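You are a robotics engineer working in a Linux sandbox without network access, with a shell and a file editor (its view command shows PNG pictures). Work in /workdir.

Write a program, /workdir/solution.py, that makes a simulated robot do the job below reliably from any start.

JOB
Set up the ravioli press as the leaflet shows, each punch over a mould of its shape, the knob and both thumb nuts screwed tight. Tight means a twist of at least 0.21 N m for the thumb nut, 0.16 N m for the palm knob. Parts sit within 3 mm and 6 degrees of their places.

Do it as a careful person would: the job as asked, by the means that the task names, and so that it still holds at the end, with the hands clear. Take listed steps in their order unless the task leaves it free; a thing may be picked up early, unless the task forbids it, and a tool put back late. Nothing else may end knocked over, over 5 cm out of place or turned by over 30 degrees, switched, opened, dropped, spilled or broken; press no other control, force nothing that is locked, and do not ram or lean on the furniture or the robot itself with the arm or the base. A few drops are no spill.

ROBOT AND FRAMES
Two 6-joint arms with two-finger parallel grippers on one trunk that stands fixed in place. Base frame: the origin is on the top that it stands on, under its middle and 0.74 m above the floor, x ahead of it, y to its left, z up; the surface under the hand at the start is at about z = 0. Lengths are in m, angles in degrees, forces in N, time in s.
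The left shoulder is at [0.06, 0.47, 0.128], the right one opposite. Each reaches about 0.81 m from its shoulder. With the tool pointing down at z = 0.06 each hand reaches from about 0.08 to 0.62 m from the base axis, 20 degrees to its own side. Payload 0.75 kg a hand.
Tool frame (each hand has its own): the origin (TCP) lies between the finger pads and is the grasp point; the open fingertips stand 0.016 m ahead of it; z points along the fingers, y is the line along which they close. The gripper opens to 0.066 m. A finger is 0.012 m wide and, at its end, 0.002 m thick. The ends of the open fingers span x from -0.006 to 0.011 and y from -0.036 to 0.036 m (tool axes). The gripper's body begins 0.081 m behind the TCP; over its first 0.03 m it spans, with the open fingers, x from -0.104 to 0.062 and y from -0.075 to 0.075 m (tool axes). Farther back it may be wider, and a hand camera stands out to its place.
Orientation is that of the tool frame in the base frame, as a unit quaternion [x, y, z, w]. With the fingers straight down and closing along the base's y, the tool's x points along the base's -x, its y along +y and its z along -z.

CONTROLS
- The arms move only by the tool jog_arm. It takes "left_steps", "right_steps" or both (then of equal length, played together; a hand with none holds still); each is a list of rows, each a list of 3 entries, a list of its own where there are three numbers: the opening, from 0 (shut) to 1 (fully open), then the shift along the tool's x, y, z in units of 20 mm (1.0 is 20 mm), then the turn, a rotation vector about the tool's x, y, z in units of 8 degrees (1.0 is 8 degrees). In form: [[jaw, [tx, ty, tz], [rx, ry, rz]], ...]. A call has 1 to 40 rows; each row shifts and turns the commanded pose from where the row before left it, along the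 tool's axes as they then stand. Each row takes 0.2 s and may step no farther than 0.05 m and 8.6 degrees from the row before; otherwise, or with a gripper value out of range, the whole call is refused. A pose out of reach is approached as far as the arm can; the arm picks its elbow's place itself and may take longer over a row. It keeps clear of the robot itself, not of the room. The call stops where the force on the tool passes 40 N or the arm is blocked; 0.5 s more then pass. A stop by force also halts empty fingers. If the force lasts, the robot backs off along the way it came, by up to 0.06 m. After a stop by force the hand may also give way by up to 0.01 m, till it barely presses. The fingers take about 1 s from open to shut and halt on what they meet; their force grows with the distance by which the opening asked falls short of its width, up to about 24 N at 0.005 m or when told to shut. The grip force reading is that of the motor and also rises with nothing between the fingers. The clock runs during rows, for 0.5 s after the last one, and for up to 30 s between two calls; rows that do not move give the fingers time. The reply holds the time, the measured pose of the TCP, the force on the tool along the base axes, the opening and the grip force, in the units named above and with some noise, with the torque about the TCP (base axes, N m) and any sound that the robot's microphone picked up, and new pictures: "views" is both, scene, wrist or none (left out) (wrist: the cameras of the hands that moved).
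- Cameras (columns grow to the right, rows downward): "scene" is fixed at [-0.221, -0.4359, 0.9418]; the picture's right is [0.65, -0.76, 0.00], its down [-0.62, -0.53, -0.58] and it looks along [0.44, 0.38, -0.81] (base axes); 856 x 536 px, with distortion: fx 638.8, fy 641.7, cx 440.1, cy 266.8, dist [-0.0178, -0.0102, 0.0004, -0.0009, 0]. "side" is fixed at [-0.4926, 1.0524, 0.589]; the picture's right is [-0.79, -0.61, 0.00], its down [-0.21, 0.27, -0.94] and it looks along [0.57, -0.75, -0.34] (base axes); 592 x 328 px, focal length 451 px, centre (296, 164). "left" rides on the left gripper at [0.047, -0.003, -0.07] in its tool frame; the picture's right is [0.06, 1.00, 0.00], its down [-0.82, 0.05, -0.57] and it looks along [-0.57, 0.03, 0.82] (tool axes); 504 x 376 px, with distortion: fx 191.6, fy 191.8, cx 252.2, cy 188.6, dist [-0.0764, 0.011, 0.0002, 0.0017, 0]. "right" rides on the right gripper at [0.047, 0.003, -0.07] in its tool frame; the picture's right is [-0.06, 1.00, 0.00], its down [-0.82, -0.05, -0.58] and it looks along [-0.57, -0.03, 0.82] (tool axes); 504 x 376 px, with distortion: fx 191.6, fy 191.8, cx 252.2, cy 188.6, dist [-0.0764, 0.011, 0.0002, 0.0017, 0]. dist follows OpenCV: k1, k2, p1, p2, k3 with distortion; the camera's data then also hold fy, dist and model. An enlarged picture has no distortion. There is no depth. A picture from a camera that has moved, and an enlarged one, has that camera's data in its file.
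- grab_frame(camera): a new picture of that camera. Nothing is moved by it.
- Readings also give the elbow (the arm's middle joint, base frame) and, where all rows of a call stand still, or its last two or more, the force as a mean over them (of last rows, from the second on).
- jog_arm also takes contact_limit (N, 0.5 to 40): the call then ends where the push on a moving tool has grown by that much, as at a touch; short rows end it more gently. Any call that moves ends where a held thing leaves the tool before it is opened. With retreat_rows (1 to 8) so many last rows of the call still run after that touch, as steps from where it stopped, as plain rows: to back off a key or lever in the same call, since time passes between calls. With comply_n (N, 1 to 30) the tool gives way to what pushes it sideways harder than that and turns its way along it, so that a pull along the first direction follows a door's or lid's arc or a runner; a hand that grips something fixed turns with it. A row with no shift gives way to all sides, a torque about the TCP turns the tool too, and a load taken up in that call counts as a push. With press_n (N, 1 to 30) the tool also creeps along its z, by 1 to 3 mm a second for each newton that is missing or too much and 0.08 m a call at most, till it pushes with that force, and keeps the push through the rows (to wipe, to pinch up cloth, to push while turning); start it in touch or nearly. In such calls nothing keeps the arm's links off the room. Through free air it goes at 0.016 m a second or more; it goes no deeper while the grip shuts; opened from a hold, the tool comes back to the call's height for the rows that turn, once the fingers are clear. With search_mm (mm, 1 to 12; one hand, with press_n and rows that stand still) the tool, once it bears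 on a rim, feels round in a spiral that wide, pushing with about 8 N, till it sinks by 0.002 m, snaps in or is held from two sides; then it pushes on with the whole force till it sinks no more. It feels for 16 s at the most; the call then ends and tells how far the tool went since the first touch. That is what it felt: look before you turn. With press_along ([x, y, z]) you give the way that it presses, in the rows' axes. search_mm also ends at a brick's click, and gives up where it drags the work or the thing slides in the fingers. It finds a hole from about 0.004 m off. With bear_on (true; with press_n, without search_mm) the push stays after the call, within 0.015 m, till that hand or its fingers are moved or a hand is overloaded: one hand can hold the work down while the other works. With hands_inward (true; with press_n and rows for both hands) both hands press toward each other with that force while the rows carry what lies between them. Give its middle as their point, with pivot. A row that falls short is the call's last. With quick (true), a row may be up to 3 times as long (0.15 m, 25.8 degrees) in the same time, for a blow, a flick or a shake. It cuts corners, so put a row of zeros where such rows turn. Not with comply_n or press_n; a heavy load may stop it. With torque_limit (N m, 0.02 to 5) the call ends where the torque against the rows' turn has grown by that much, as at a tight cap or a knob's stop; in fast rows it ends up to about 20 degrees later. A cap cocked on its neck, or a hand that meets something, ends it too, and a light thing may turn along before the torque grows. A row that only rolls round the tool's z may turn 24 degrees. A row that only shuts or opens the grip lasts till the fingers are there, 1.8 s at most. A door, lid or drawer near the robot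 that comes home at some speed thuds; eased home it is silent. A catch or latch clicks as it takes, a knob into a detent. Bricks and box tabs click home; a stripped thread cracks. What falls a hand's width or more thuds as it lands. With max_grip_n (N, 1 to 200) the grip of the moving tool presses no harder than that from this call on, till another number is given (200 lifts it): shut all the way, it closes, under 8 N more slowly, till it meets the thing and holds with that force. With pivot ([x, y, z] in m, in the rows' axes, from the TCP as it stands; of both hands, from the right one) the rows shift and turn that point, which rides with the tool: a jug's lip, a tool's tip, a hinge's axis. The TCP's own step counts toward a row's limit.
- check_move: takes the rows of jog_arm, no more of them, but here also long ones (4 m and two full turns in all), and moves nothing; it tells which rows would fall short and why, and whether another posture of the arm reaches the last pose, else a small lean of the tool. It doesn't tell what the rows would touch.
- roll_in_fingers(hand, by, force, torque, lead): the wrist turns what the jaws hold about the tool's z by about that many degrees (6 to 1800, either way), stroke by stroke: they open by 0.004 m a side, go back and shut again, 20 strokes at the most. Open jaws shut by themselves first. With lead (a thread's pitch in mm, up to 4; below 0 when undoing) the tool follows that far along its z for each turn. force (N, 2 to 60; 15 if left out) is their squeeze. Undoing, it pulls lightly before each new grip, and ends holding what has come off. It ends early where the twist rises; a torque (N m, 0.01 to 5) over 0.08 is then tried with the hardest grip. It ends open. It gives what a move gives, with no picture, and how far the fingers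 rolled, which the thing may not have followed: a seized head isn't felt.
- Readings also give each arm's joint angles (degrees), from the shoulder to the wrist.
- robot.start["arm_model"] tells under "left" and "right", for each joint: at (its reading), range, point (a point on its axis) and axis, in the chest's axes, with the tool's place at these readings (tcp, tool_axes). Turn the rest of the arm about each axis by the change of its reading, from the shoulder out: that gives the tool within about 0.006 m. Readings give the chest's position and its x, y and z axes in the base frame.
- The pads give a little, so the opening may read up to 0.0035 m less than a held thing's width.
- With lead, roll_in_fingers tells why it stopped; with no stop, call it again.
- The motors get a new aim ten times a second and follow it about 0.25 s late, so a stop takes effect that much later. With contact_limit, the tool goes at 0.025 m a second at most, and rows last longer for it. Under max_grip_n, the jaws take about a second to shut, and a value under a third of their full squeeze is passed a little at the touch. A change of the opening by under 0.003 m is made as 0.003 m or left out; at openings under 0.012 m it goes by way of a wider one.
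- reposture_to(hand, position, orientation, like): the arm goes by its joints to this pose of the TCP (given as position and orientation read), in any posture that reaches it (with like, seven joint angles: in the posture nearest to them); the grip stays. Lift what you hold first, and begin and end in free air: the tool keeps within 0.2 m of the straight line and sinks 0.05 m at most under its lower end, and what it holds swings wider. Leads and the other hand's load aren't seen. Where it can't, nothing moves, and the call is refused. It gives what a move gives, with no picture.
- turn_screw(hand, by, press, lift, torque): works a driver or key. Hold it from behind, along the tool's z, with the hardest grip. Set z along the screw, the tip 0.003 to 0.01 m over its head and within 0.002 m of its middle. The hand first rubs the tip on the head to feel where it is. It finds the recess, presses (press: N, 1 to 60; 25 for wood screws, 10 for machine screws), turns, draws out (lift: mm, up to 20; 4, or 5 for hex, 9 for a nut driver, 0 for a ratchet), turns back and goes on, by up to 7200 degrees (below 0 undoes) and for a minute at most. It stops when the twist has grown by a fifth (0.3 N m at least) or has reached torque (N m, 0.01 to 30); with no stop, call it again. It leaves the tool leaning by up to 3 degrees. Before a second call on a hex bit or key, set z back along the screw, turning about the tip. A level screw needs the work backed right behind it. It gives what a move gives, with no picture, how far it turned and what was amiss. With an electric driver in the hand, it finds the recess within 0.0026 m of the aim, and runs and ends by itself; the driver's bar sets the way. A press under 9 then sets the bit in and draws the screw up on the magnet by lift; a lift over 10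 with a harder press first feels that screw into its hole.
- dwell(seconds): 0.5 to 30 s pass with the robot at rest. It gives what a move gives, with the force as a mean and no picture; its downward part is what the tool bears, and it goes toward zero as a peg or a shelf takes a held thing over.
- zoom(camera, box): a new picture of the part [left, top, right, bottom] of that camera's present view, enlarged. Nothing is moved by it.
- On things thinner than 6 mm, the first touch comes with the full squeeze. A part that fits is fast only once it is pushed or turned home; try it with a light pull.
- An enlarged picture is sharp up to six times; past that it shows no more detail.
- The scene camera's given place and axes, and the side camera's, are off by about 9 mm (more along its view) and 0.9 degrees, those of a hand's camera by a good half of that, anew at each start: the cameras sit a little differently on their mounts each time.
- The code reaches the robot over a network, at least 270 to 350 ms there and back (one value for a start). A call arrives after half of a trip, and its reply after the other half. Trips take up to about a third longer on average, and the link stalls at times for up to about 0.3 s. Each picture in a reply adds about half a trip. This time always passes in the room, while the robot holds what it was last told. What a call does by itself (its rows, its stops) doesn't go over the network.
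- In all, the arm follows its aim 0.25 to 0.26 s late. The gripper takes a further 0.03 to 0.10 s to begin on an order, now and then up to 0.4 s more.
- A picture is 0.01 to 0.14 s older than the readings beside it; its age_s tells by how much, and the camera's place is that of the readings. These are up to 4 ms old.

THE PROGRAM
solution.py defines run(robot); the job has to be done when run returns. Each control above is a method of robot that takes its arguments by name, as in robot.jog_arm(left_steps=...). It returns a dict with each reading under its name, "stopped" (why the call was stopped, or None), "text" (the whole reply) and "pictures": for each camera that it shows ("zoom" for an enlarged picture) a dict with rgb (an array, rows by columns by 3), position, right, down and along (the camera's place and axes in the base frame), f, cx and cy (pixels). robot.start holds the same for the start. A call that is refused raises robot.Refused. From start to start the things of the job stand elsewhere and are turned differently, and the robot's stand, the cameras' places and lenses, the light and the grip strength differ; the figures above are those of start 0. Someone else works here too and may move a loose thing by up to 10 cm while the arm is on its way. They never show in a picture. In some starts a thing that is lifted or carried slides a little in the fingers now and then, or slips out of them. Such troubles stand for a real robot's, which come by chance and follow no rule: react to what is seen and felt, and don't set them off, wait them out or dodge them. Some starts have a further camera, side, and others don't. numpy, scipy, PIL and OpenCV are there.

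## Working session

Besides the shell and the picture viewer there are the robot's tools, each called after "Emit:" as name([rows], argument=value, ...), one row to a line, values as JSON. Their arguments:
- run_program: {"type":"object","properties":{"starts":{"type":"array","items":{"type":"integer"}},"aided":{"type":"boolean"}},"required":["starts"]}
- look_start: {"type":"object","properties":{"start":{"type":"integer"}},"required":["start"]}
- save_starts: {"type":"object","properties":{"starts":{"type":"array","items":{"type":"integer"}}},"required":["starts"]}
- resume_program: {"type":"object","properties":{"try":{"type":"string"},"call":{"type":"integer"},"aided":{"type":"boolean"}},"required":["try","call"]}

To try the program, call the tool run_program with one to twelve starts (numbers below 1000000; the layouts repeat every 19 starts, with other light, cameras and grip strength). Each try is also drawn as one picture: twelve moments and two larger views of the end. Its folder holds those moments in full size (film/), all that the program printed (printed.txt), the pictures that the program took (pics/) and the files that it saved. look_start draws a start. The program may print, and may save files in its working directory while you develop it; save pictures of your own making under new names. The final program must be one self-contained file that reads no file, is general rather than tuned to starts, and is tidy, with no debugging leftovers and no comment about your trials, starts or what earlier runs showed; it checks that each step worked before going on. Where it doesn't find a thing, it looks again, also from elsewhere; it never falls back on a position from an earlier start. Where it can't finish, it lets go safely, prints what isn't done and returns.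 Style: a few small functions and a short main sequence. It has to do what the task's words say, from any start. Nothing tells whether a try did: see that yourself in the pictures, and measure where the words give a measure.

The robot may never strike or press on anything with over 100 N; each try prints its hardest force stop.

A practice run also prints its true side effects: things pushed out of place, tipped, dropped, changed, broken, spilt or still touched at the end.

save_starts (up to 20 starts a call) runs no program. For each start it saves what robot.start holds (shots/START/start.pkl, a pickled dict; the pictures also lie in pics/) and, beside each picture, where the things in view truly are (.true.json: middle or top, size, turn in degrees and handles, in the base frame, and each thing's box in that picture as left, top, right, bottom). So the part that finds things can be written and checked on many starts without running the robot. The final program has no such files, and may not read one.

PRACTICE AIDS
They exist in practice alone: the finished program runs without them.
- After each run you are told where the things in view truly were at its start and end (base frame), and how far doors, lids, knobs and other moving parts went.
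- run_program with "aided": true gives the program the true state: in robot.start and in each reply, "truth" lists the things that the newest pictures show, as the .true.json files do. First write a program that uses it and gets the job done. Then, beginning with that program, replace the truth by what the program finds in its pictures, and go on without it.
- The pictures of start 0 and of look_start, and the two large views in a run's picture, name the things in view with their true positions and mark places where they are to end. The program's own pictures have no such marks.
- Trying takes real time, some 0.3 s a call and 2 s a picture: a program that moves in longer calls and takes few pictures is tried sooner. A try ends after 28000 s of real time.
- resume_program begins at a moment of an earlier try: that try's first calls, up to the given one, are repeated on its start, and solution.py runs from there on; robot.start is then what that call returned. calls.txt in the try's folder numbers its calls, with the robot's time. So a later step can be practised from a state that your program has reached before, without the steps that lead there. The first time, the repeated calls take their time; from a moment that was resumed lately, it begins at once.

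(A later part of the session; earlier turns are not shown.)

```bash
cd /workdir; cat src/p3*.py src/p4*.py
```

```text
# ---------------------------------------------------------------- seeing

SURE = .62  # the score from which a thing needs no closer look


class View:
    """An enlarged picture of a hand camera, with the pose that the camera truly had."""

    def __init__(self, picture, pose, covers):
        self.args = picture, pose, covers; dbg.keep(self)  #D
        self.rgb = picture['rgb'].astype(np.float32)
        self.lab = cv2.GaussianBlur(cv2.cvtColor(self.rgb / 255, cv2.COLOR_RGB2Lab), (0, 0), .7)
        self.focal, self.centre = picture['f'], np.array([picture['cx'], picture['cy']])
        self.pose, self.eye = pose, pose[:3, 3]
        self.blind = np.ones(self.rgb.shape[:2], np.float32)
        self.blind[3:-3, 3:-3] = self.outline(covers, 1)[3:-3, 3:-3]

    def project(self, points):
        local = (points - self.eye) @ self.pose[:3, :3]
        return local[..., :2] / np.maximum(local[..., 2:], 5) * self.focal + self.centre

    def ground(self, pixel, z):
        ray = self.pose[:3, :3] @ np.r_[(pixel - self.centre) / self.focal, 1]
        return self.eye + ray * (z - self.eye[2]) / ray[2]

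    def outline(self, hulls, margins=0):
        mask = np.zeros_like(self.blind)
        for hull in hulls:
            fill(mask, self.project(hull))
        return cv2.dilate(mask, np.ones((2 * margins * round(self.focal / 80) + 1,) * 2))

    def without(self, things, but=()):
        """The view with some things blanked out, except round certain others."""
        view = copy(self)
        view.blind = np.maximum(self.blind, self.outline(hulls_of(things), 1) - self.outline(hulls_of(but), 2))
        return view

    def without_rims(self, things):
        """The view with the rim of the top plate, whose corners would pass for punches, blanked out."""
        view, slabs = copy(self), [thing.hulls[0] for thing in things if thing.kind is PLATE]
        within = cv2.erode(self.outline(slabs), np.ones((round(self.focal / 25) | 1,) * 2))
        view.blind = np.maximum(self.blind, self.outline(slabs, 1) - within)
        return view

    def nearest_edges(self, pixels, normals, reach):
        """How far along each normal the picture has an edge, and how clear it is (0 to 1)."""
        steps = np.arange(-reach - 1, reach + 1.01, .5)
        line = pixels[:, None] + steps[:, None] * normals[:, None]
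        profile = sum(sample(self.lab, line + normals[:, None, ::-1] * (aside, -aside))
                      for aside in (-1.5, 0, 1.5)) / 3
        slope = norm(profile[:, 2:] - profile[:, :-2], axis=2)
        before, here, after, steps = slope[:, :-2], slope[:, 1:-1], slope[:, 2:], steps[2:-2]
        merit = (here >= before) * (here > after) * np.sqrt(here) * np.exp(-(steps / reach) ** 2)
        best = np.arange(len(merit)), merit.argmax(1)
        between = (before - after)[best] / 4 / np.minimum((before - 2 * here + after)[best], -1e-6)
        found = merit[best] > 0
        return steps[best[1]] + between * found, np.clip(here[best] / 3 - .3, 0, 1) * found


def fill(mask, pixels):
    cv2.fillConvexPoly(mask, cv2.convexHull(pixels.astype(np.int32)), 1)


def sample(image, pixels):
    pixels = np.array(pixels - .5, np.float32, ndmin=3)
    return cv2.remap(image, pixels, None, cv2.INTER_LINEAR, borderMode=cv2.BORDER_REPLICATE)


def fit(view, thing, doubt, reaches=(10, 7, 5, 3, 2, 2), behind=()):
    """Moves a thing, within the doubt about its pose, until its edges lie on the picture's.

    Its score is then the share of its edges that were found.
    """
    doubt, pivot, moved = np.array(doubt, float), at(*thing.centre), np.zeros(6)
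    if thing.kind is SPRING:  # a coil has too many edges to tell its tilt and height by
        doubt[[0, 1, 5]] = .01
    nudges = [pivot @ motion(twist) @ inv(pivot) for twist in np.diag(doubt) / 1000]
    behind = [other for other in behind if norm(other.centre - thing.centre) < other.radius + thing.radius + 40]
    fitted = thing
    for reach in reaches:
        points, directions = fitted.edges(view.eye)
        pixels = view.project(points)
        normals = (view.project(points + directions / 100) - pixels)[:, ::-1] * (1, -1)
        normals /= norm(normals, axis=1)[:, None] + 1e-12
        offsets, weights = view.nearest_edges(pixels, normals, reach)
        seen = sample(view.blind, pixels)[0] == 0
        for other in behind:
            seen &= ~other.hides(points, view.eye)
        effect = 1000 * np.array([((view.project(apply(nudge, points)) - pixels) * normals).sum(1)
                                  for nudge in nudges])
        misses = offsets
        for scale in np.maximum(reach / 2 * .7 ** np.arange(8), max(.4, reach / 8)):
            weighted = effect * seen * weights / (1 + (misses / scale) ** 2) ** 2
            step = np.linalg.solve(weighted @ effect.T + np.eye(6), weighted @ offsets - moved)
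            misses = offsets - step @ effect
        moved += step
        fitted = Thing(thing.kind, pivot @ motion(moved * doubt) @ inv(pivot) @ thing.pose)
    found, due = seen & (weights > .3) & (abs(misses) < 1), np.ones(len(seen))
    if thing.kind in PUNCHES:  # white against white, the edges within the outline may not show
        due[~found & (sample(cv2.erode(view.outline(fitted.hulls), np.ones((5, 5))), pixels)[0] > 0)] = .25
    fitted.score = found.sum() / max(due[seen].sum(), .4 * due.sum())
    return fitted


def votes_for(view, colour):
    """+1 where the picture has the colour, judged against the bench's wood, -1 where not."""
    levels = np.log(cv2.GaussianBlur(view.rgb, (0, 0), 1) + 8)
    red, green, blue = np.moveaxis(levels, 2, 0)
    wood = ((abs(red - green - .22) < .15) | (red > 5.55)) & (abs(green - blue - .27) < .17) & (green > 4.4)
    wood = np.median(levels[wood], axis=0) if wood.mean() > .03 else np.log([203, 166, 130])
    red, green, blue = np.moveaxis(levels - wood, 2, 0)
    bluer = np.minimum(.16 + np.clip(green, -.5, .3) / 2, .7 * (wood[0] - wood[2]))
    neutral = (blue - red > bluer) & (blue - red < .8)
    grain = (int(4 * view.focal / view.eye[2]) | 1,) * 2
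    roughness = cv2.blur(abs(green - cv2.blur(green, grain)), grain)
    masks = {'red': (red + blue - 2 * green > .33) & (red - green > .1),
             'gold': blue - green - .3 * green < -.15,
             'blue': blue - red > .85,
             'white': neutral & (green > -.2),
             'steel': neutral,
             'wire': roughness > np.where(neutral, .03, .09),
             'grey': neutral & (green < .1),
             'black': neutral & (green < -.3)}
    return (2 * masks[colour].astype(np.float32) - 1) * (1 - view.blind)


def guesses(view, votes, like, pixel, thorough=False):
    """The thing, shifted near a pixel and turned so that its outline covers most votes."""
    kind, like = like.kind, like.moved(at(*-like.centre[:2]))
    middle, half = view.ground(pixel, like.centre[2]), 40 if like.radius > 50 else 20
    cell, fallen = 1.3 * like.radius / half, 30 < tilt_of(like.pose) < 150
    grid = middle + cell * np.mgrid[-2 * half:2 * half, -2 * half:2 * half, :1].T[0]
    patch, rated = sample(votes, view.project(grid)), []
    for yaw in range(0, 360 if fallen else max(kind.symmetry, 1), 4 if half > 20 else 12):
        thing = like.moved(at(*middle[:2]) @ turn(z=yaw))
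        shape = np.zeros((2 * half, 2 * half), np.float32)
        for rays in (hull - view.eye for hull in thing.hulls):
            cast = (view.eye - middle) + rays * (middle - view.eye)[2] / rays[:, 2:]
            fill(shape, cast[:, :2] / cell + half + .5)
        shape -= .5 * (cv2.dilate(shape, np.ones((5, 5))) - shape)
        _, cover, _, corner = cv2.minMaxLoc(cv2.matchTemplate(patch, shape, cv2.TM_CCORR))
        rated.append((cover, yaw, thing.moved(at(*np.subtract(corner, half) * cell))))
    best = max(rated)[2]
    yield best
    if kind.symmetry == 360:
        yield Thing(kind, best.pose @ turn(z=180))
    if thorough and fallen:  # its shaded side may not show the colour
        yield from (thing for _, _, thing in rated[::2])


def agreement(view, votes, thing):
    """The share of a thing's outline that has its colour, less that of a band round it."""
    inside = view.outline(thing.hulls)
    whole = cv2.contourArea(cv2.convexHull(view.project(thing.points).astype(np.float32)))
    band = cv2.dilate(inside, np.ones((int(whole ** .5 / 3) | 1,) * 2)) - inside
    return ((inside * (votes > 0)).sum() / max((inside * abs(votes)).sum(), .7 * min(whole, inside.size / 6))
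            - .6 * (band * (votes > 0)).sum() / ((band * abs(votes)).sum() + 1))


def rules_out(other, thing, eye):
    """Whether a thing cannot be seen where it seems to be, for another. A punch may stand in the rack."""
    if other.kind is not RACK:
        return other.hides(thing.centre[None], eye)[0] or other.distance(thing.centre) < 5
    top = np.array([[*thing.centre[:2], thing.bounds[1, 2] - thing.radius / 4]])
    return other.hides(top, eye)[0] or other.distance(thing.centre) < 0 and tilt_of(thing.pose) > 20


def rated(view, votes, thing, others=()):
    """A fitted thing, with its score weighed by its colour and by how likely it is to lie that way."""
    unlikely = tilt_of(thing.pose) > (135 if thing.kind in PUNCHES else 45)
    colour = max(0, agreement(view, votes, thing))
    shape = colour ** 1.5 if unlikely and thing.kind is SPRING else thing.score  # a coil's side is ragged
    possible = not any(rules_out(other, thing, view.eye) for other in others)
    return Thing(thing.kind, thing.pose, shape * colour ** .5 * (.8 if unlikely else 1) * possible)


def postures(view, pixel, kind, supports):
    """The ways in which a thing seen at a pixel can rest: on the bench, on a support or dipped into its holes."""
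    tops = [(thing, thing.hulls[0][:, 2].max()) for thing in supports]
    floors = [z for thing, z in tops if thing.distance(view.ground(pixel, z + 15) - (0, 0, 18)) < 12]
    floors += [z + 11 for z in floors if kind in COVERS]  # on the moulds or the punches
    dipped = [(tilt, z - dip) for z in floors for tilt, dip in ((43, 9), (90, 5)) if z > 25 and kind in PUNCHES]
    return [lying(kind, 0, 0, 0, tilt).moved(at(z=z)) for tilt, z in [*product(kind.tilts, [0, *floors]), *dipped]]


def candidates(view, kind, where, supports):
    """Poses in which a thing of this kind may lie, at places for which `where` holds."""
    votes = votes_for(view, kind.colour)
    size = lying(kind, 0, 0, 0).radius * view.focal / view.eye[2]
    density = cv2.GaussianBlur(np.maximum(votes, 0), (0, 0), size / 4)
    while density.max() > .35:
        pixel = np.array(cv2.minMaxLoc(density)[3])
        cv2.circle(density, pixel, int(size * 1.2), 0, -1)
        for like in postures(view, pixel, kind, supports) if where(view.ground(pixel, 10)) else ():
            for thing in guesses(view, votes, like, pixel):
                if agreement(view, votes, thing) > .25:
                    yield rated(view, votes, fit(view, thing, (2, 2, 6, 10, 10, 1), (8, 5, 3, 2, 2)), supports)


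def recognise(views, kinds, where, supports=()):
    """The things that best explain the pictures, the surest first."""
    pairs = [(thing, view) for view in views for kind in kinds for thing in candidates(view, kind, where, supports)]
    found = []
    for thing, view in sorted(pairs, key=lambda pair: -pair[0].score):
        if thing.score > .2 and view.outline(hulls_of(found))[view.outline(thing.hulls) > 0].mean() < .4:
            found.append(thing)
    return found


def best_fit(view, starts, doubt, others):
    """What best explains a close picture of a part among others."""
    votes = {colour: votes_for(view, colour) for colour in {start.kind.colour for start in starts}}
    fits = [fit(view, start, doubt, (12, 8, 5, 3, 2, 2), others) for start in starts]
    return max((rated(view, votes[seen.kind.colour], seen, others) for seen in fits), key=lambda seen: seen.score)


def locate(view, part, others, likes=()):
    """Where a part lies exactly, or else one of its likes."""
    starts = [part]
    for like in [part, *likes]:
        starts += guesses(view, votes_for(view, like.kind.colour), like, view.project(part.centre), True)
    return best_fit(view, starts, (2, 2, 6, 8, 8, 1), others)


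def identify(view, hint, kinds, others):
    """What lies at a hint and how, be it propped up on something."""
    supports = [other for other in others if other.kind in SUPPORTS]
    likes = [like for kind in kinds for like in postures(view, view.project(hint.centre), kind, supports)]
    around = fixture(at(*hint.centre), disc(28, (0, 1)))  # takes in a small part however it lies
    view = view.without(others, but=[hint, around]).without_rims(supports)
    level = locate(view, locate(view, hint, others, likes), others)
    if level.score > SURE or level.kind is SPRING:
        return level
    nearer = (view.eye - level.centre) / norm(view.eye - level.centre) * level.radius / 7
    starts = [level.moved(at(*level.centre + nearer * lift) @ turn(x, y) @ at(*-level.centre))
              for x, y, lift in product((0, -12, 12), (0, -12, 12), (0, 1, 2))]
    propped = best_fit(view, starts, (8, 8, 8, 8, 8, 4), others)
    return propped if propped.score > max(.55, level.score + .12) and propped.bounds[0, 2] > -3 else level
# ---------------------------------------------------------------- the arms

UPPER_ARM, FOREARM, HAND = 305.85, 300, 199.75
REACH = 601
LOWEST, HIGHEST = np.array([(-140, -60, 20, -100, 12, -165), (140, 80, 160, 100, 120, 165)])  # joint angles
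DOWN = turn(y=180)
PINCH = np.array([3, 0, 12])  # in the tool: where the fingertips hold a thing
GAZE = np.array([-.2, 0, .98])  # in the tool: the middle of what the camera sees past the fingers


def forward(joints):
    """The tool's pose from the shoulder."""
    waist, shoulder, elbow, forearm, wrist, roll = joints
    return (turn(z=waist) @ turn(y=shoulder) @ at(z=UPPER_ARM) @ turn(y=elbow) @ at(z=FOREARM)
            @ turn(z=forearm) @ turn(y=wrist) @ turn(z=roll) @ at(z=HAND))


def inverse(pose):
    """The joint angles for a pose from the shoulder, or for the nearest one in reach."""
    x, y, z = pose[:3, 3] - HAND * pose[:3, 2]
    span = np.clip(norm((x, y, z)), 50, REACH)
    elbow = np.arccos((span ** 2 - UPPER_ARM ** 2 - FOREARM ** 2) / (2 * UPPER_ARM * FOREARM))
    shoulder = (np.arctan2(np.hypot(x, y), z)
                - np.arctan2(FOREARM * np.sin(elbow), UPPER_ARM + FOREARM * np.cos(elbow)))
    waist, shoulder, elbow = np.degrees([np.arctan2(y, x), shoulder, elbow])
    rest = turn(y=-shoulder - elbow) @ turn(z=-waist) @ pose
    return np.r_[waist, shoulder, elbow, np.degrees(np.arctan2(rest[1, 2], rest[0, 2])),
                 tilt_of(rest), np.degrees(np.arctan2(rest[2, 1], -rest[2, 0]))]


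def row(start, end, width):
    step = twist_of(inv(start) @ end).round(7)
    return [width / OPEN, list(step[3:] / 20), list(step[:3] / 8)]


def lead(joints, ways):
    """How far the motors' aim must lead joints that turn these ways, for weight and friction."""
    reach = norm(forward(joints)[:2, 3])
    return ways * (.05, .15 + reach / 700, .3, 0, .08, 0) + (0, 1.1 - reach / 300, 0, 0, 0, 0)


def upright_line(pose, rise):
    """Poses straight up from a pose, in steps that are short at first."""
    return [at(z=z ** 1.5) @ pose for z in np.linspace(0, rise ** (2 / 3), int(np.ceil(rise ** (2 / 3) / 3)) + 1)]


def camera_pose(picture):
    axes = Rotation.from_matrix(np.array([picture['right'], picture['down'], picture['along']]).T)
    return motion(np.r_[axes.as_rotvec(degrees=True), np.array(picture['position']) * 1000])


class Arm:
    """One arm. `joints` and `aim` are as its motors read them; poses are as they truly are."""

    def __init__(self, robot, hand):
        self.robot, self.hand = robot, hand
        self.side = 1 if hand == 'left' else -1
        self.shoulder = at(60, 470 * self.side, 128)
        self.errors = np.zeros(12)  # of the six joints and of the camera's pose
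        self.sightings = []
        self.note(robot.start)
        self.lens = robot.start['pictures'][hand]
        self.mount = inv(self.reading) @ camera_pose(self.lens)
        self.aim, self.opening = self.joints, OPEN
        self.ways, self.bias = np.zeros(6), np.zeros(6)  # how the joints last turned; their further lead
        self.misgrips = []  # the poses in which it failed to take something
        self.load = self.source = None  # the thing in the hand, posed in the tool's frame; where it lay

    def note(self, reply):
        self.reply = reply
        self.reading = motion(np.r_[Rotation.from_quat(reply[self.hand + '_orientation']).as_rotvec(degrees=True),
                                    np.array(reply[self.hand + '_position']) * 1000])
        self.joints = inverse(inv(self.shoulder) @ self.reading)
        self.width = reply[self.hand + '_gripper_width'] * 1000
        self.thrust = reply[self.hand + '_ft_force'][2]
        self.torque = -self.reading[:3, 2] @ reply[self.hand + '_wrist_torque']

    def pose_at(self, joints):
        return self.shoulder @ forward(joints + self.errors[:6])

    def joints_for(self, pose):
        return inverse(inv(self.shoulder) @ pose) - self.errors[:6]

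    def camera(self, joints):
        return self.pose_at(joints) @ self.mount @ motion(self.errors[6:])

    @property
    def pose(self):
        return self.pose_at(self.joints)

    def ease(self, pose):
        """By how many degrees the joints stay in their working range and the forearm clear of the mast."""
        joints, (x, y, _) = self.joints_for(pose), pose[:3, 3] - HAND * pose[:3, 2]
        return min(*(joints - LOWEST), *(HIGHEST - joints), (x - 100 + max(0, self.side * y)) / 4)

    def allows(self, path, width):
        """Whether the robot, which keeps clear of itself, would go through these joint angles."""
        poses = [forward(joints) for joints in [self.aim, *path]]
        rows = [row(a, b, min(width, OPEN)) for a, b in zip(poses, poses[1:])]
        return 'every row is in reach' in self.robot.check_move(**{self.hand + '_steps': rows})['text']

    def clears_foot(self, pose, width):
        """Whether the hand may come this near to the arm's own foot, and a little nearer."""
        inward = (self.shoulder - pose)[:2, 3]
        return norm(inward) > 270 or self.allows([*np.linspace(self.aim, self.joints_for(at(z=80) @ pose), 4),
                                                  self.joints_for(at(*6 * inward / norm(inward)) @ pose)], width)

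    def play(self, path, rest=0, **options):
        """Takes the aim through a list of joint angles."""
        poses = [forward(self.aim)]
        for joints in path:
            count, most = 1, 8.3 if (joints - self.aim)[:5].any() else 23.5
            while True:
                leg = [forward(between) for between in np.linspace(self.aim, joints, count + 1)]
                steps = np.array([twist_of(inv(a) @ b) for a, b in zip(leg, leg[1:])])
                excess = max(norm(steps[:, :3], axis=1).max() / most, norm(steps[:, 3:], axis=1).max() / 35)
                if excess <= 1:
                    break
                count = int(count * excess) + 1
            poses, self.aim = poses + leg[1:], joints
        poses += poses[-1:] * rest
        rows = [row(a, b, self.opening) for a, b in zip(poses, poses[1:])]
        fell_short = False
        for first in range(0, len(rows), 40):
            self.note(self.robot.jog_arm(**{self.hand + '_steps': rows[first:first + 40]}, **options))
            dbg.raw(self, len(rows))  #D
            if self.reply['stopped'] or 'is now the measured one' in self.reply['text']:
                self.aim, self.ways, self.bias = self.joints, np.zeros(6), np.zeros(6)
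                raise Setback(self.reply['stopped'] or 'the arm fell short')
            fell_short = fell_short or 'out of reach' in self.reply['text']
        if fell_short:  # the robot has gone on from as far as it came
            astray, self.aim = self.aim - self.joints, self.joints + lead(self.joints, self.ways) + self.bias
            if norm(astray) > 12:
                raise Setback('the arm fell short')

    def grip(self, width):
        self.opening = min(width, OPEN)
        self.play([], rest=2)

    def roll(self, by, rows=1, **options):
        self.play(np.linspace(self.aim, self.aim + (0, 0, 0, 0, 0, by), rows + 1)[1:], **options)

    def follow(self, path):
        """Takes the joints through a list of angles. A slight roll to and fro at the end lets them creep home."""
        aims, path = [self.aim], np.clip(path, LOWEST - 3, HIGHEST + 3)
        for before, joints in zip([self.joints, *path], path):
            self.ways = np.where(abs(joints - before) > .15, np.sign(joints - before), self.ways)
            aims.append(joints + lead(joints, self.ways) + self.bias)
        last = aims[-2] - aims[-1]
        slowing = [aims[-1] + last * share * min(1, 25 / (norm(last) + .01)) for share in (.4, .1)]
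        self.play(aims[1:-1] + slowing + [aims[-1] + (0, 0, 0, 0, 0, 1.2), aims[-1]], rest=1)

    def rise(self, by):
        self.follow([self.joints_for(pose) for pose in upright_line(self.pose, by)[1:]])

    def relax(self):
        """Ceases to push on whatever the tool touches."""
        self.ways = np.zeros(6)
        self.play([self.joints + lead(self.joints, self.ways) + self.bias])

    def nudge(self, pose, point=PINCH):
        """A short move. The shoulder sticks, so the tool tips a little about a point if that spares it."""
        surprise = self.aim - self.joints - lead(self.joints, self.ways) - self.bias
        self.bias = np.clip(self.bias + surprise * (.8, 1, .6, .5, .5, .5), -4, 4)
        joints, pivot = self.joints_for(pose), at(*apply(pose, point)) @ turn(z=self.joints[0])
        tipped = self.joints_for(pivot @ turn(y=-1) @ inv(pivot) @ pose) - joints
        short = self.joints[1] - joints[1]
        self.follow([joints + tipped * short / tipped[1] if abs(short) < abs(tipped[1]) else joints])

    def sink(self, pose, point):
        """Goes straight down to a pose, pushing lightly where it sticks. Returns how far it stayed short."""
        bias, goal, push = self.bias, apply(pose, point)[2], 0
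        short = apply(self.pose, point)[2] - goal
        while short > 1 and push < 18 and self.thrust < (24 if short > 2.5 else 12):
            due = max(short - 10, -1)
            self.nudge(at(z=due) @ pose, point)
            short = apply(self.pose, point)[2] - goal
            push = max(0, push + short - due - .5)
            dbg.log('   sink', due, push, apply(self.pose, point) - apply(pose, point), twist_of(self.pose @ inv(pose))[:3], self.reply[self.hand + '_ft_force'][2])  #D
        self.bias = bias
        self.relax()
        return short

    def settle(self, pose, tolerance, point=PINCH):
        """Nudges the tool until a point of it is where the pose puts it."""
        miss = np.zeros(3)
        for attempt in range(14):
            before, miss = miss, apply(self.pose, point) - apply(pose, point)
            dbg.log('   settle', attempt, miss, twist_of(self.pose @ inv(pose))[:3], self.bias, self.ways[1:3])  #D
            askew = twist_of(inv(pose) @ self.pose)[:3]
            if max(norm(miss * (1, 1, .5)) / tolerance, norm(askew * (1, 1, 2.5)) / 1.5) < 1 + (attempt / 10) ** 2:
                return
            if self.thrust > 10 and norm(miss) < 3:  # it rests on something, but near enough
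                return self.relax()
            if self.thrust > 17:
                self.relax()
                break
            swinging = miss @ before < -.5 * before @ before
            self.nudge(at(*miss * .4 * swinging) @ at(z=.4 * max(0, miss[2] - 12)) @ pose, point)
        raise Setback('the hand did not get to its place')

    def look(self, points, margin=15):
        """An enlarged picture that takes in the points and a margin round them."""
        local = apply(inv(self.camera(self.joints)), points)
        local = (local[:, None] + [(margin, margin, 0), (-margin, -margin, 0)]).reshape(-1, 3)
        slopes = np.clip(local[:, :2] / np.maximum(local[:, 2:], 5), -1.5, 1.5)
        slopes /= 1 - self.lens['dist'][0] * (slopes ** 2).sum(1, keepdims=True)
        size = np.array(self.lens['rgb'].shape[1::-1])
        pixels = np.clip(slopes * self.lens['f'] + size / 2, 0, size)
        half = size / 2 * max(*np.ptp(pixels, axis=0) / size, 1 / 5)
        middle = np.clip((pixels.min(0) + pixels.max(0)) / 2, half, size - half)
        box = np.r_[middle - half, middle + half].round().astype(int).tolist()
        picture = self.robot.zoom(camera=self.hand, box=box)['pictures']['zoom']
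        self.joints = inverse(inv(self.shoulder) @ camera_pose(picture) @ inv(self.mount))
        return View(picture, self.camera(self.joints),
                    [apply(self.pose, finger) for finger in fingers(self.width)])

    def upright(self, point, in_tool, yaw=0, lean=0):
        """The most upright pose in reach that brings a point of the tool to a point in the room."""
        x, y, _ = point - self.shoulder[:3, 3]
        for lean in range(lean, 70):
            pose = (at(*point) @ turn(z=np.degrees(np.arctan2(y, x))) @ turn(y=-lean) @ turn(z=yaw)
                    @ DOWN @ inv(at(*in_tool)))
            if self.ease(pose) > 5:
                break
        return pose

    def viewpoint(self, point, distance, yaw=0, lean=0):
        """A pose from which the camera sees the point past the fingers."""
        return self.upright(point, self.mount[:3, 3] + distance * GAZE, yaw, lean)
```

```bash
cd /workdir; cat src/p5*.py src/p6*.py
```

```text
# ---------------------------------------------------------------- getting to know the bench

SEARCH_ORDER = [[TRAY], [CARRIER], [PLATE], [ROUND_MOULD, SQUARE_MOULD], [ROUND_PUNCH, SQUARE_PUNCH],
                [RACK], [NUT, KNOB], [SPRING]]


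class Bench:
    """The two arms and what is known of the things round them."""

    def __init__(self, robot, steps):
        self.arms = [Arm(robot, 'left'), Arm(robot, 'right')]
        self.press = Thing(PRESS, at(350))
        self.fixed, self.loose, self.first_seen = [], [], {}
        self.steps, self.built, self.tightened = steps, {}, set()  # built: the part that each step put in

    def others(self, *but):
        return [thing for thing in [self.press, *self.built.values(), *self.fixed, *self.loose] if thing not in but]

    def seat(self, step):
        return Thing(step.kind, self.press.pose @ at(*step.place))

    def undone(self):
        return [step for step in self.steps if step not in (self.tightened if step.tight else self.built)]

    def uncovered(self):
        """The steps done since the last part that covers the others."""
        covers = [self.steps.index(step) for step in self.built if step.kind in COVERS]
        return [step for step in self.steps[max(covers, default=-1) + 1:] if step in self.built]

    def missing(self, kind):
        """How many things of a kind have yet to be found."""
        kinds = [RACK, TRAY] + [step.kind for step in self.steps]
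        return kinds.count(kind) - [thing.kind for thing in self.others()].count(kind)

    def note(self, things, least):
        for thing in sorted(things, key=lambda thing: -thing.score):
            is_new = all(norm(thing.centre - other.centre) > 15 for other in self.loose)
            if is_new and thing.score > least and self.missing(thing.kind) > 0:
                self.loose.append(thing)
                self.first_seen.setdefault(thing.kind.name, thing)

    def holds(self, point):
        x, y, _ = apply(inv(self.press.pose), point)
        return point[0] > -20 and x < 350 and abs(y - 10) < 570

    def travel(self, arm, pose):
        """Takes a hand to a pose, with the other hand out of its way."""
        other = self.arms[arm is self.arms[0]]
        if other.pose[1, 3] * other.side < 440:
            self.park(other)
        self.cross(arm, pose)

    def crowding(self, arm, poses):
        """How much too near the hand and its load come to the bench and to the things, in these poses."""
        points = np.vstack([hand_points(arm.opening or arm.width), *([arm.load.points] if arm.load else [])])
        rooms = [min(there[:, 2].min() - 30, gaps(there, self.others()).min())
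                 for there in (apply(pose, points) for pose in poses)]
        return norm(np.maximum(0, 24 - np.array(rooms)))

    def cross(self, arm, pose):
        """Takes a hand up, across and down to a pose, no higher and no farther back than it must go."""
        arm.aim, arm.bias = arm.aim - arm.bias / 2, arm.bias / 2  # in part the bias is a drift of the aim
        best = np.inf, None
        for limit, height in product((900, 450), np.arange(np.clip(pose[2, 3], 90, 220), 340, 15)):
            up, down = (upright_line(end, max(0, height - end[2, 3])) for end in (arm.pose, pose))
            back = [at(limit - top[0, 3]) @ top for top in (up[-1], down[-1]) if top[0, 3] > limit]
            path = np.clip([arm.joints_for(step) for step in up + back + down[::-1]], LOWEST - 3, HIGHEST + 3)
            tops = path[len(up) - 1:][:len(back) + 2]
            across = np.vstack([np.linspace(a, b, 24) for a, b in zip(tops, tops[1:])])
            crowding = self.crowding(arm, map(arm.pose_at, across))
            if crowding < best[0] - 2 and not arm.allows(across[::2], arm.opening):
                crowding += 100
            if crowding < best[0] - 2:
                best = crowding, path
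            if best[0] < 2:
                break
        dbg.log(' travel', arm.hand, limit, height, best[0], pose[:3, 3], arm.joints_for(pose))  #D
        arm.follow(best[1][1:])

    def park(self, arm):
        self.cross(arm, at(300, 500 * arm.side, 280) @ DOWN)

    def nearer(self, point):
        return self.arms[int(point[1] < 0)]

    def view(self, point, distance, margin, yaw=0):
        """A picture of what lies round a point, from another side or farther off if the hand has no room."""
        arm = self.nearer(point)
        for farther, aside in product((0, 50, 100), (0, 50, -50, 100, -100)):
            pose = arm.viewpoint(point, distance + farther, yaw + aside)
            if arm.ease(pose) > 0 and self.crowding(arm, [pose]) < 2 and arm.clears_foot(pose, OPEN):
                self.travel(arm, pose)
                break
        return arm.look([point], margin)


def calibrate(arms, press):
    """Fits both arms' errors and the press's place to all sightings of the press."""
    doubt = np.array([1.5, .25, .25, 3, 3, 3, .5, .5, .5, 5, 5, 7])
    marks = [(x, y, 22) for x, y in ROUND_ROW + SQUARE_ROW] + [(x, y, 60) for x, y in POSTS]

    def misfit(values):
        misses = [values[3:]]
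        for arm, errors in zip(arms, values[3:].reshape(2, -1)):
            arm.errors = errors * doubt
            for joints, sighting in arm.sightings:
                due = apply(inv(arm.camera(joints)) @ at(*values[:2]) @ turn(z=values[2]), marks)
                seen = apply(sighting, marks)
                miss = 700 * (due / due[:, 2:] - seen / seen[:, 2:])[:, :2].ravel()
                misses.append(miss / (1 + miss @ miss / 3) ** .25)
        return np.concatenate(misses)

    start = np.r_[twist_of(press.pose)[[3, 4, 2]], arms[0].errors / doubt, arms[1].errors / doubt]
    values = least_squares(misfit, start, method='lm', ftol=1e-4).x
    misfit(values)
    dbg.log('cal', values[:3], misfit(values)[24:].reshape(-1, 16).std(1))  #D
    return Thing(PRESS, at(*values[:2]) @ turn(z=values[2]))


def sight_press(view, expected):
    """The press as a picture shows it."""
    votes = votes_for(view, 'red')
    _, _, stats, centres = cv2.connectedComponentsWithStats((votes > 0).astype(np.uint8))
    starts = [guess for blob in np.argsort(-stats[1:, cv2.CC_STAT_AREA])[:2] + 1
              if stats[blob, cv2.CC_STAT_AREA] > 1500 for guess in guesses(view, votes, expected, centres[blob])]
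    return max((fit(view, start, (4, 4, 4, 20, 20, 20), (14, 12, 10, 8, 6, 4, 3, 2, 2))
                for start in [expected, *starts]), key=lambda press: press.score)


def find_press(bench):
    """Finds the press; seeing it from many sides also tells where the hands truly are."""
    if dbg.RESUMED: return  #D
    press = bench.press
    for arm in bench.arms:
        for distance, yaw, lean in [(400, 50, 0), (290, 15, 0), (280, -120, 0), (280, -50, 10), (280, 120, 0),
                                    (260, 55, 22), (400, 40, 36), (340, 70, 8), (300, -90, 16), (320, 30, 20)]:
            bench.travel(arm, arm.viewpoint(apply(press.pose, (0, 10 * arm.side, 22)), distance, yaw * arm.side, lean))
            view = arm.look(press.points, 15 if arm.sightings else 110)
            seen = sight_press(view, press)
            dbg.draw(view, [seen], 'cal')  #D
            if seen.score > .68:
                arm.sightings.append((arm.joints, inv(view.pose) @ seen.pose))
                press = calibrate(bench.arms, press)
            if len(arm.sightings) == 7:
                break
        if len(arm.sightings) < 4:
            raise Setback('the base of the press was not found')
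    bench.press, bench.fixed = press, fixtures(press)


def search(bench, views, kinds, yaw):
    """Looks closely at whatever might be a missing thing of these kinds, also on top of the large things."""
    kinds = [kind for kind in kinds if bench.missing(kind)]
    supports = [thing for thing in bench.others() if thing.kind in SUPPORTS]
    known = bench.others(*supports, *[bench.built[step] for step in bench.built if step not in bench.uncovered()])
    views = [view.without(known).without_rims(supports) for view in views]
    hints, closer = recognise(views, kinds, bench.holds, supports), []
    bench.note(hints, SURE)
    for hint in [hint for hint in hints if hint not in bench.loose][:8]:
        if any(map(bench.missing, kinds)):
            view = bench.view(hint.centre, 150 + 2 * hint.radius, 40 + hint.radius, yaw)
            closer.append(identify(view, hint, kinds, bench.others()))
            dbg.draw(view, closer[-1:], 'search'); dbg.log('SEARCH', view.n, *[f'{t.kind.name} {t.centre.round()} t{tilt_of(t.pose):.0f} {t.score:.2f};' for t in (hint, closer[-1])])  #D
            bench.note(closer, SURE)
    bench.note(closer, .4)


def survey(bench, shift):
    """Looks over the whole bench and notes what lies on it."""
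    if dbg.RESUMED and dbg.RESUMED.pop(): return  #D
    stations = [(90, 140), (130, 290), (280, 420), (270, 140), (360, 30), (440, 170), (450, 420), (590, 360)]
    views = []
    for side, (x, y) in product((-1, 1), stations):
        point = np.array([x + shift, (y - shift) * side, 0])
        heading = np.degrees(np.arctan2(point[1] - 470 * side, point[0] - 60))
        views.append(bench.view(point, 350, 170, shift - heading))
    for kinds in SEARCH_ORDER:
        is_part = kinds[0].pinch is not None
        bench.note(recognise([view.without(bench.others()) for view in views], kinds, bench.holds), SURE if is_part else .35)
        if is_part:
            search(bench, views, kinds, 3 * shift)
    for view in views: dbg.draw(view, bench.loose, 'survey')  #D
    dbg.log('found', views[0].n, *[f'{t.kind.name} {t.centre.round()} t{tilt_of(t.pose):.0f} {t.score:.2f};' for t in bench.loose])  #D


def take_stock(bench, shift=0):
    """Surveys the bench, and once more from other places if anything is missing."""
    survey(bench, shift)
    if any(bench.missing(kind) for kinds in SEARCH_ORDER for kind in kinds):
        survey(bench, shift - 30 if shift > 0 else shift + 30)
# ---------------------------------------------------------------- picking and placing

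# grip: the tool's pose in the part's frame; part and goal: where the part is and is to be.
Plan = namedtuple('Plan', 'cost arm grip part goal')
LEANS = range(-36, 37, 4)


def both_ways(thing):
    """A thing, and the same turned end for end if it then looks alike."""
    flipped = Thing(thing.kind, thing.pose @ at(z=thing.kind.blocks[0].levels[-1]) @ DOWN, thing.score)
    return [thing, flipped] if thing.kind in (SPRING, NUT) else [thing]


def twins(thing):
    """All poses in which a thing looks as it does now."""
    return [Thing(thing.kind, way.pose @ turn(z=yaw), thing.score)
            for way in both_ways(thing) for yaw in range(0, 360, thing.kind.symmetry or 15)]


def grips(kind, leans=LEANS, skew=0):
    """Grips across a part, as poses of the tool in its frame."""
    yaws = {'carrier': (90, 270), 'top plate': range(0, 180, 15)}.get(kind.name, [0, 180][:1 + (leans[-1] > 45)])
    return [at(z=kind.pinch) @ turn(z=yaw + skew) @ turn(y=lean) @ DOWN @ at(*-PINCH)
            for yaw in yaws for lean in leans]


def end_grips(kind):
    """Grips on both ends of a fallen part."""
    fallen = lying(kind, 0, 0, 0, kind.tilts[1])
    return [inv(fallen.pose) @ at(z=max(7, fallen.centre[2] - 6)) @ turn(z=yaw) @ turn(y=lean) @ DOWN @ at(*-PINCH)
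            for yaw in (90, 270) for lean in LEANS]


def span(kind, grip):
    """How thick a part is between the fingers, which may hold it by its ends, corners or stem."""
    if abs(grip[2, 1]) > .7:
        return max(block.levels[-1] for block in kind.blocks) + 2
    across = PINCH + np.outer(np.arange(-OPEN, OPEN, .2), (0, 1, 0))
    return .2 * (Thing(kind, inv(grip)).distance(across) < 0).sum()


def strain(arm, pose, rise):
    """How awkward it is for an arm to come down to a pose."""
    ease = min(arm.ease(pose), arm.ease(at(z=rise) @ pose)) if pose[2, 2] < -.45 else 0
    if ease <= 0:
        return np.inf
    failures = sum(norm((pose - misgrip) * (40, 40, 40, 1)) < 20 for misgrip in arm.misgrips)
    return (((180 - tilt_of(pose)) / 14) ** 2 + 3 * max(0, 1 - ease / 14) ** 2
            + (arm.joints_for(pose)[5] / 120) ** 2 + 8 * failures)


def easiest(arm, grip, things, obstacles, spread, rise):
    """Of several poses of a part, the one where a grip has most room and least strain, and its cost."""
    kind = things[0].kind
    best, width = (np.inf, None), span(kind, grip) + spread
    unusual = 2 * (abs(width - spread - kind.width) > 1)
    costs = [(strain(arm, thing.pose @ grip, rise) + unusual, thing) for thing in things]
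    for cost, thing in sorted(costs, key=lambda pair: pair[0]):
        if cost < best[0]:
            points = apply(grip, hand_points(width))
            room = np.min([gaps(apply(at(z=z) @ thing.pose, points), obstacles) for z in (0, 15, 30)], axis=0)
            room[-len(PALM):] -= 6
            cost += .75 * (np.maximum(0, 1 - room / 8) ** 2).sum() + 25 * (room.min() < 0)
            if room.min() > -2.5 and cost < best[0] and arm.clears_foot(thing.pose @ grip, width):
                best = cost, thing
    return best


def plan(bench, part, holds, goals, rise):
    """The best way for one hand to take a part to one of the goals, coming in from `rise` above."""
    best = Plan(np.inf, None, None, None, None)
    for grip, arm in product(sorted(holds, key=lambda grip: grip[2, 2]), bench.arms):
        placing, goal = easiest(arm, grip, goals, bench.others(part), 9, rise)
        if placing < best.cost:
            picking, twin = easiest(arm, grip, twins(part), bench.others(part), 16, 25)
            if placing + picking < best.cost:
                best = Plan(placing + picking, arm, grip, twin, goal)
    return best if best.arm else None


def free_places(bench, part, tilt=0):
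    """The ways to lay a part down: a large one where it lay at first, a small one where both hands have room."""
    spots, others = np.mgrid[150:281:10, -70:71:10, 10:11].reshape(3, -1).T, bench.others(part)
    room = np.min([thing.distance(spots) for thing in others], axis=0)
    x, y, _ = spots[np.argmax(np.minimum(room, 75) - norm(spots - (230, 0, 10), axis=1) / 20)]
    heading, x, y = twist_of(bench.first_seen[part.kind.name].pose)[2:5] if part.kind in COVERS else (0, x, y)
    places = [lying(part.kind, x, y, heading + yaw, tilt) for yaw in range(0, 360, 30)]
    room = np.array([min(place.distance(thing.points).min() for thing in others) for place in places])
    return [place for place, free in zip(places, room >= min(8, room.max())) if free]


def measure(bench, arm, part):
    """Takes a close look at a loose part."""
    view = arm.look(part.points, 30).without(bench.others(part), but=[part])
    seen = locate(view, part, bench.others(part))
    dbg.draw(view, [seen], 'measure'); dbg.log('  measure', seen.score, view.n, seen.centre - part.centre, tilt_of(seen.pose))  #D
    if norm(seen.centre - part.centre) > min(20, 50 * (seen.score - .2)):
        raise Setback('it was not where it had been')
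    return seen


def nearest_twin(thing, pose):
    """The same thing, with its frame turned to lie as near to a pose as its shape allows."""
    thing = max(both_ways(thing), key=lambda way: way.pose[:3, 2] @ pose[:3, 2])
    between = inv(thing.pose) @ pose
    yaw = np.degrees(np.arctan2(between[1, 0] - between[0, 1], between[0, 0] + between[1, 1]))
    step = thing.kind.symmetry
    return Thing(thing.kind, thing.pose @ turn(z=round(yaw / step) * step if step else yaw), thing.score)


def pick(bench, part, way):
    arm = way.arm
    arm.opening = OPEN
    arm.misgrips.append(way.part.pose @ way.grip)
    bench.travel(arm, at(z=35) @ way.part.pose @ way.grip)
    seen = nearest_twin(measure(bench, arm, part), way.part.pose)
    if norm(twist_of(inv(way.part.pose) @ seen.pose)[:3]) > 15:
        raise Setback('it did not lie as it had seemed to')
    pose, width = seen.pose @ way.grip, span(part.kind, way.grip)
    arm.opening = min(OPEN, width + 16)
    arm.settle(at(z=seen.bounds[1, 2] - apply(pose, PINCH)[2] + 12) @ pose, 2)
    if arm.sink(at(z=5) @ pose, PINCH) > 4:
        raise Setback('something is in the way of the fingers')
    arm.settle(pose, .8)
    arm.grip(0)
    dbg.log('  grip', arm.width, twist_of(inv(pose) @ arm.pose))  #D
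    if not -5.5 < arm.width - width < 2:
        raise Setback('the fingers did not close on it squarely')
    arm.misgrips.pop()
    bench.loose.remove(part)
    held = seen.moved(inv(arm.pose))
    arm.load, arm.source = held.moved(at(y=-held.centre[1])), seen
    arm.rise(35)


def check_load(arm):
    """Measures how the part sits in the fingers, where it may have slid or swung."""
    expected, pivot = arm.load.moved(arm.pose), arm.pose @ at(*PINCH)
    view = arm.look(expected.points, 25)
    starts = [expected.moved(pivot @ turn(y=swing) @ inv(pivot) @ at(z=-slide))
              for swing, slide in product((0, -6, 6, -13, 13), (0, 3, 6, 9))]
    seen = max((fit(view, start, (3, 3, 3, 3, 3, 3), (10, 7, 5, 3, 2, 2)) for start in starts),
               key=lambda thing: thing.score - norm(twist_of(inv(expected.pose) @ thing.pose)) / 150)
    dbg.draw(view, [seen], 'load'); dbg.log('  load', view.n, seen.score, twist_of(inv(expected.pose) @ seen.pose), arm.width)  #D
    if seen.score < .22:
        raise Setback('it no longer sits in the fingers as it did')
    arm.load = seen.moved(inv(arm.pose))


def drift(bench, arm):
    """How the press lies shifted as this hand, in its present posture, sees it."""
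    view = arm.look([arm.pose[:3, 3]], 200).without([arm.load.moved(arm.pose)])
    blocks = PRESS.blocks + [block.shifted(*step.place) for step in bench.built for block in step.kind.blocks]
    seen = fit(view, Thing(PRESS._replace(blocks=blocks), bench.press.pose), (.1, .1, .1, 1, 1, 1), (5, 4, 3, 2, 2))
    dbg.draw(view, [seen], 'drift'); dbg.log('  drift', view.n, seen.score, twist_of(at(*-arm.pose[:3, 3]) @ seen.pose @ inv(bench.press.pose) @ at(*arm.pose[:3, 3])))  #D
    return seen.pose @ inv(bench.press.pose)


def let_go(arm):
    arm.load = None
    arm.grip(arm.width + 9)
    arm.rise(20)
    arm.opening = OPEN
    arm.rise(20)


def lower(bench, arm, goal, depth):
    """Brings the held part to the goal; the last `depth` of the way it slides in a hole or on a post."""
    bench.travel(arm, at(z=depth + 27) @ goal.pose @ inv(arm.load.pose))
    for attempt in range(6):
        if arm.load.kind is not SPRING and tilt_of(goal.pose) < 30:
            check_load(arm)
        due = nearest_twin(goal.moved(drift(bench, arm)) if depth else goal, arm.pose @ arm.load.pose)
        aside = turn(z=137 * attempt)[:2, 0] * .8 * max(0, attempt - 1) ** .5
        pose, foot = at(*aside) @ due.pose @ inv(arm.load.pose), arm.load.pose[:3, 3]
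        if arm.ease(at(z=depth + 9) @ pose) < -1:
            raise Setback('it has swung too far in the fingers')
        arm.settle(at(z=depth + 9) @ pose, 2.5, foot)
        arm.settle(at(z=depth + 3) @ pose, .7 if depth else 1.5, foot)
        if arm.sink(pose, foot) < 3:
            return
        arm.rise(max(5, pose[2, 3] + depth + 15 - arm.pose[2, 3]))
    raise Setback('it did not go in')


def grips_on(part):
    """The grips that suit a part as it lies, stands or stands on its head."""
    kind, leans = part.kind, LEANS
    if 30 < tilt_of(part.pose) < 135:
        return grips(kind, range(-180, 180, 10)) + end_grips(kind)
    if tilt_of(part.pose) > 90:
        kind, leans = kind._replace(pinch=.3 * np.ptp(part.points[:, 2])), range(120, 241, 6)
    return grips(kind, leans) + grips(kind, leans, skew=45) * (kind.symmetry == 90)


def righting(bench, part):
    """The best way to stand a part up in the bench's middle, or to lay it on its side if it is on its head."""
    return plan(bench, part, grips_on(part), free_places(bench, part, 90 * (tilt_of(part.pose) > 135)), 20)


def put_aside(bench, part):
    """The best way to right a part, or first to lay it where that is much easier."""
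    direct, tilt = righting(bench, part), min(part.kind.tilts, key=lambda tilt: abs(tilt - tilt_of(part.pose)))
    ways, rest = [direct] if direct else [], copy(bench)
    rest.loose = [thing for thing in bench.loose if thing is not part]
    for place in free_places(bench, part, tilt) if tilt else ():
        second = righting(rest, place)
        if second and all(way.cost > second.cost + 6 for way in ways):
            first = plan(bench, part, grips_on(part), [place], 20)
            ways += [first._replace(cost=first.cost + second.cost + 6)] if first else []
    return min(ways, key=lambda way: way.cost, default=None)


def choose(bench, parts, seat, depth, bearable):
    """A part, the way to take it, and whether that leads only to the bench's middle.

    It is one of the given parts, or else a neighbour that shuts them in.
    """
    for part in sorted(parts, key=lambda thing: tilt_of(thing.pose) / 90 - thing.score):
        way = tilt_of(part.pose) < 30 and plan(bench, part, grips(part.kind), twins(seat), depth + 28)
        dbg.log('plan', part.kind.name, part.centre, tilt_of(part.pose), way and (way.cost, way.arm.hand, round(180 - tilt_of(way.grip))))  #D
        relay = None if way and way.cost < bearable else put_aside(bench, part)
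        if relay or way:
            return part, relay or way, bool(relay)
    for neighbour in sorted(bench.loose, key=lambda thing: thing.distance(parts[0].centre)):
        is_near = neighbour.distance(parts[0].centre) < 70
        relay = is_near and neighbour.kind in SMALL_PARTS and neighbour not in parts and put_aside(bench, neighbour)
        if relay:
            return neighbour, relay, True
    raise Setback('no hand can get at it')


def set_down(bench, way):
    """Lays the held part on the bench and looks how it has come to rest."""
    lower(bench, way.arm, way.goal, 0)
    part = way.arm.load.moved(way.arm.pose)
    let_go(way.arm)
    view = bench.view(part.centre, 150 + 2 * part.radius, 40 + part.radius)
    seen = identify(view, part, [part.kind], bench.others())
    dbg.draw(view, [seen], 'down'); dbg.log('  down', view.n, seen.score, seen.centre - part.centre, tilt_of(seen.pose))  #D
    if seen.score < .4:
        raise Setback('it did not stay where it was put')
    bench.loose.append(seen)


def fetch(bench, seat, depth):
    """Picks up a part for a seat, by way of the bench's middle if it must be gripped anew."""
    parts = [thing for thing in bench.loose if thing.kind is seat.kind]
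    if not parts:
        raise Setback('it was not found')
    for bearable in [16] + [np.inf] * 6:
        part, way, aside = choose(bench, parts, seat, depth, bearable)
        if aside: dbg.log('relay', way.goal.centre, tilt_of(way.goal.pose), way.cost, way.arm.hand, 180 - tilt_of(way.grip), part.kind.name)  #D
        pick(bench, part, way)
        if not aside:
            return way
        set_down(bench, way)
        parts = bench.loose[-1:] if part in parts else parts
    raise Setback('it could not be set upright')
```

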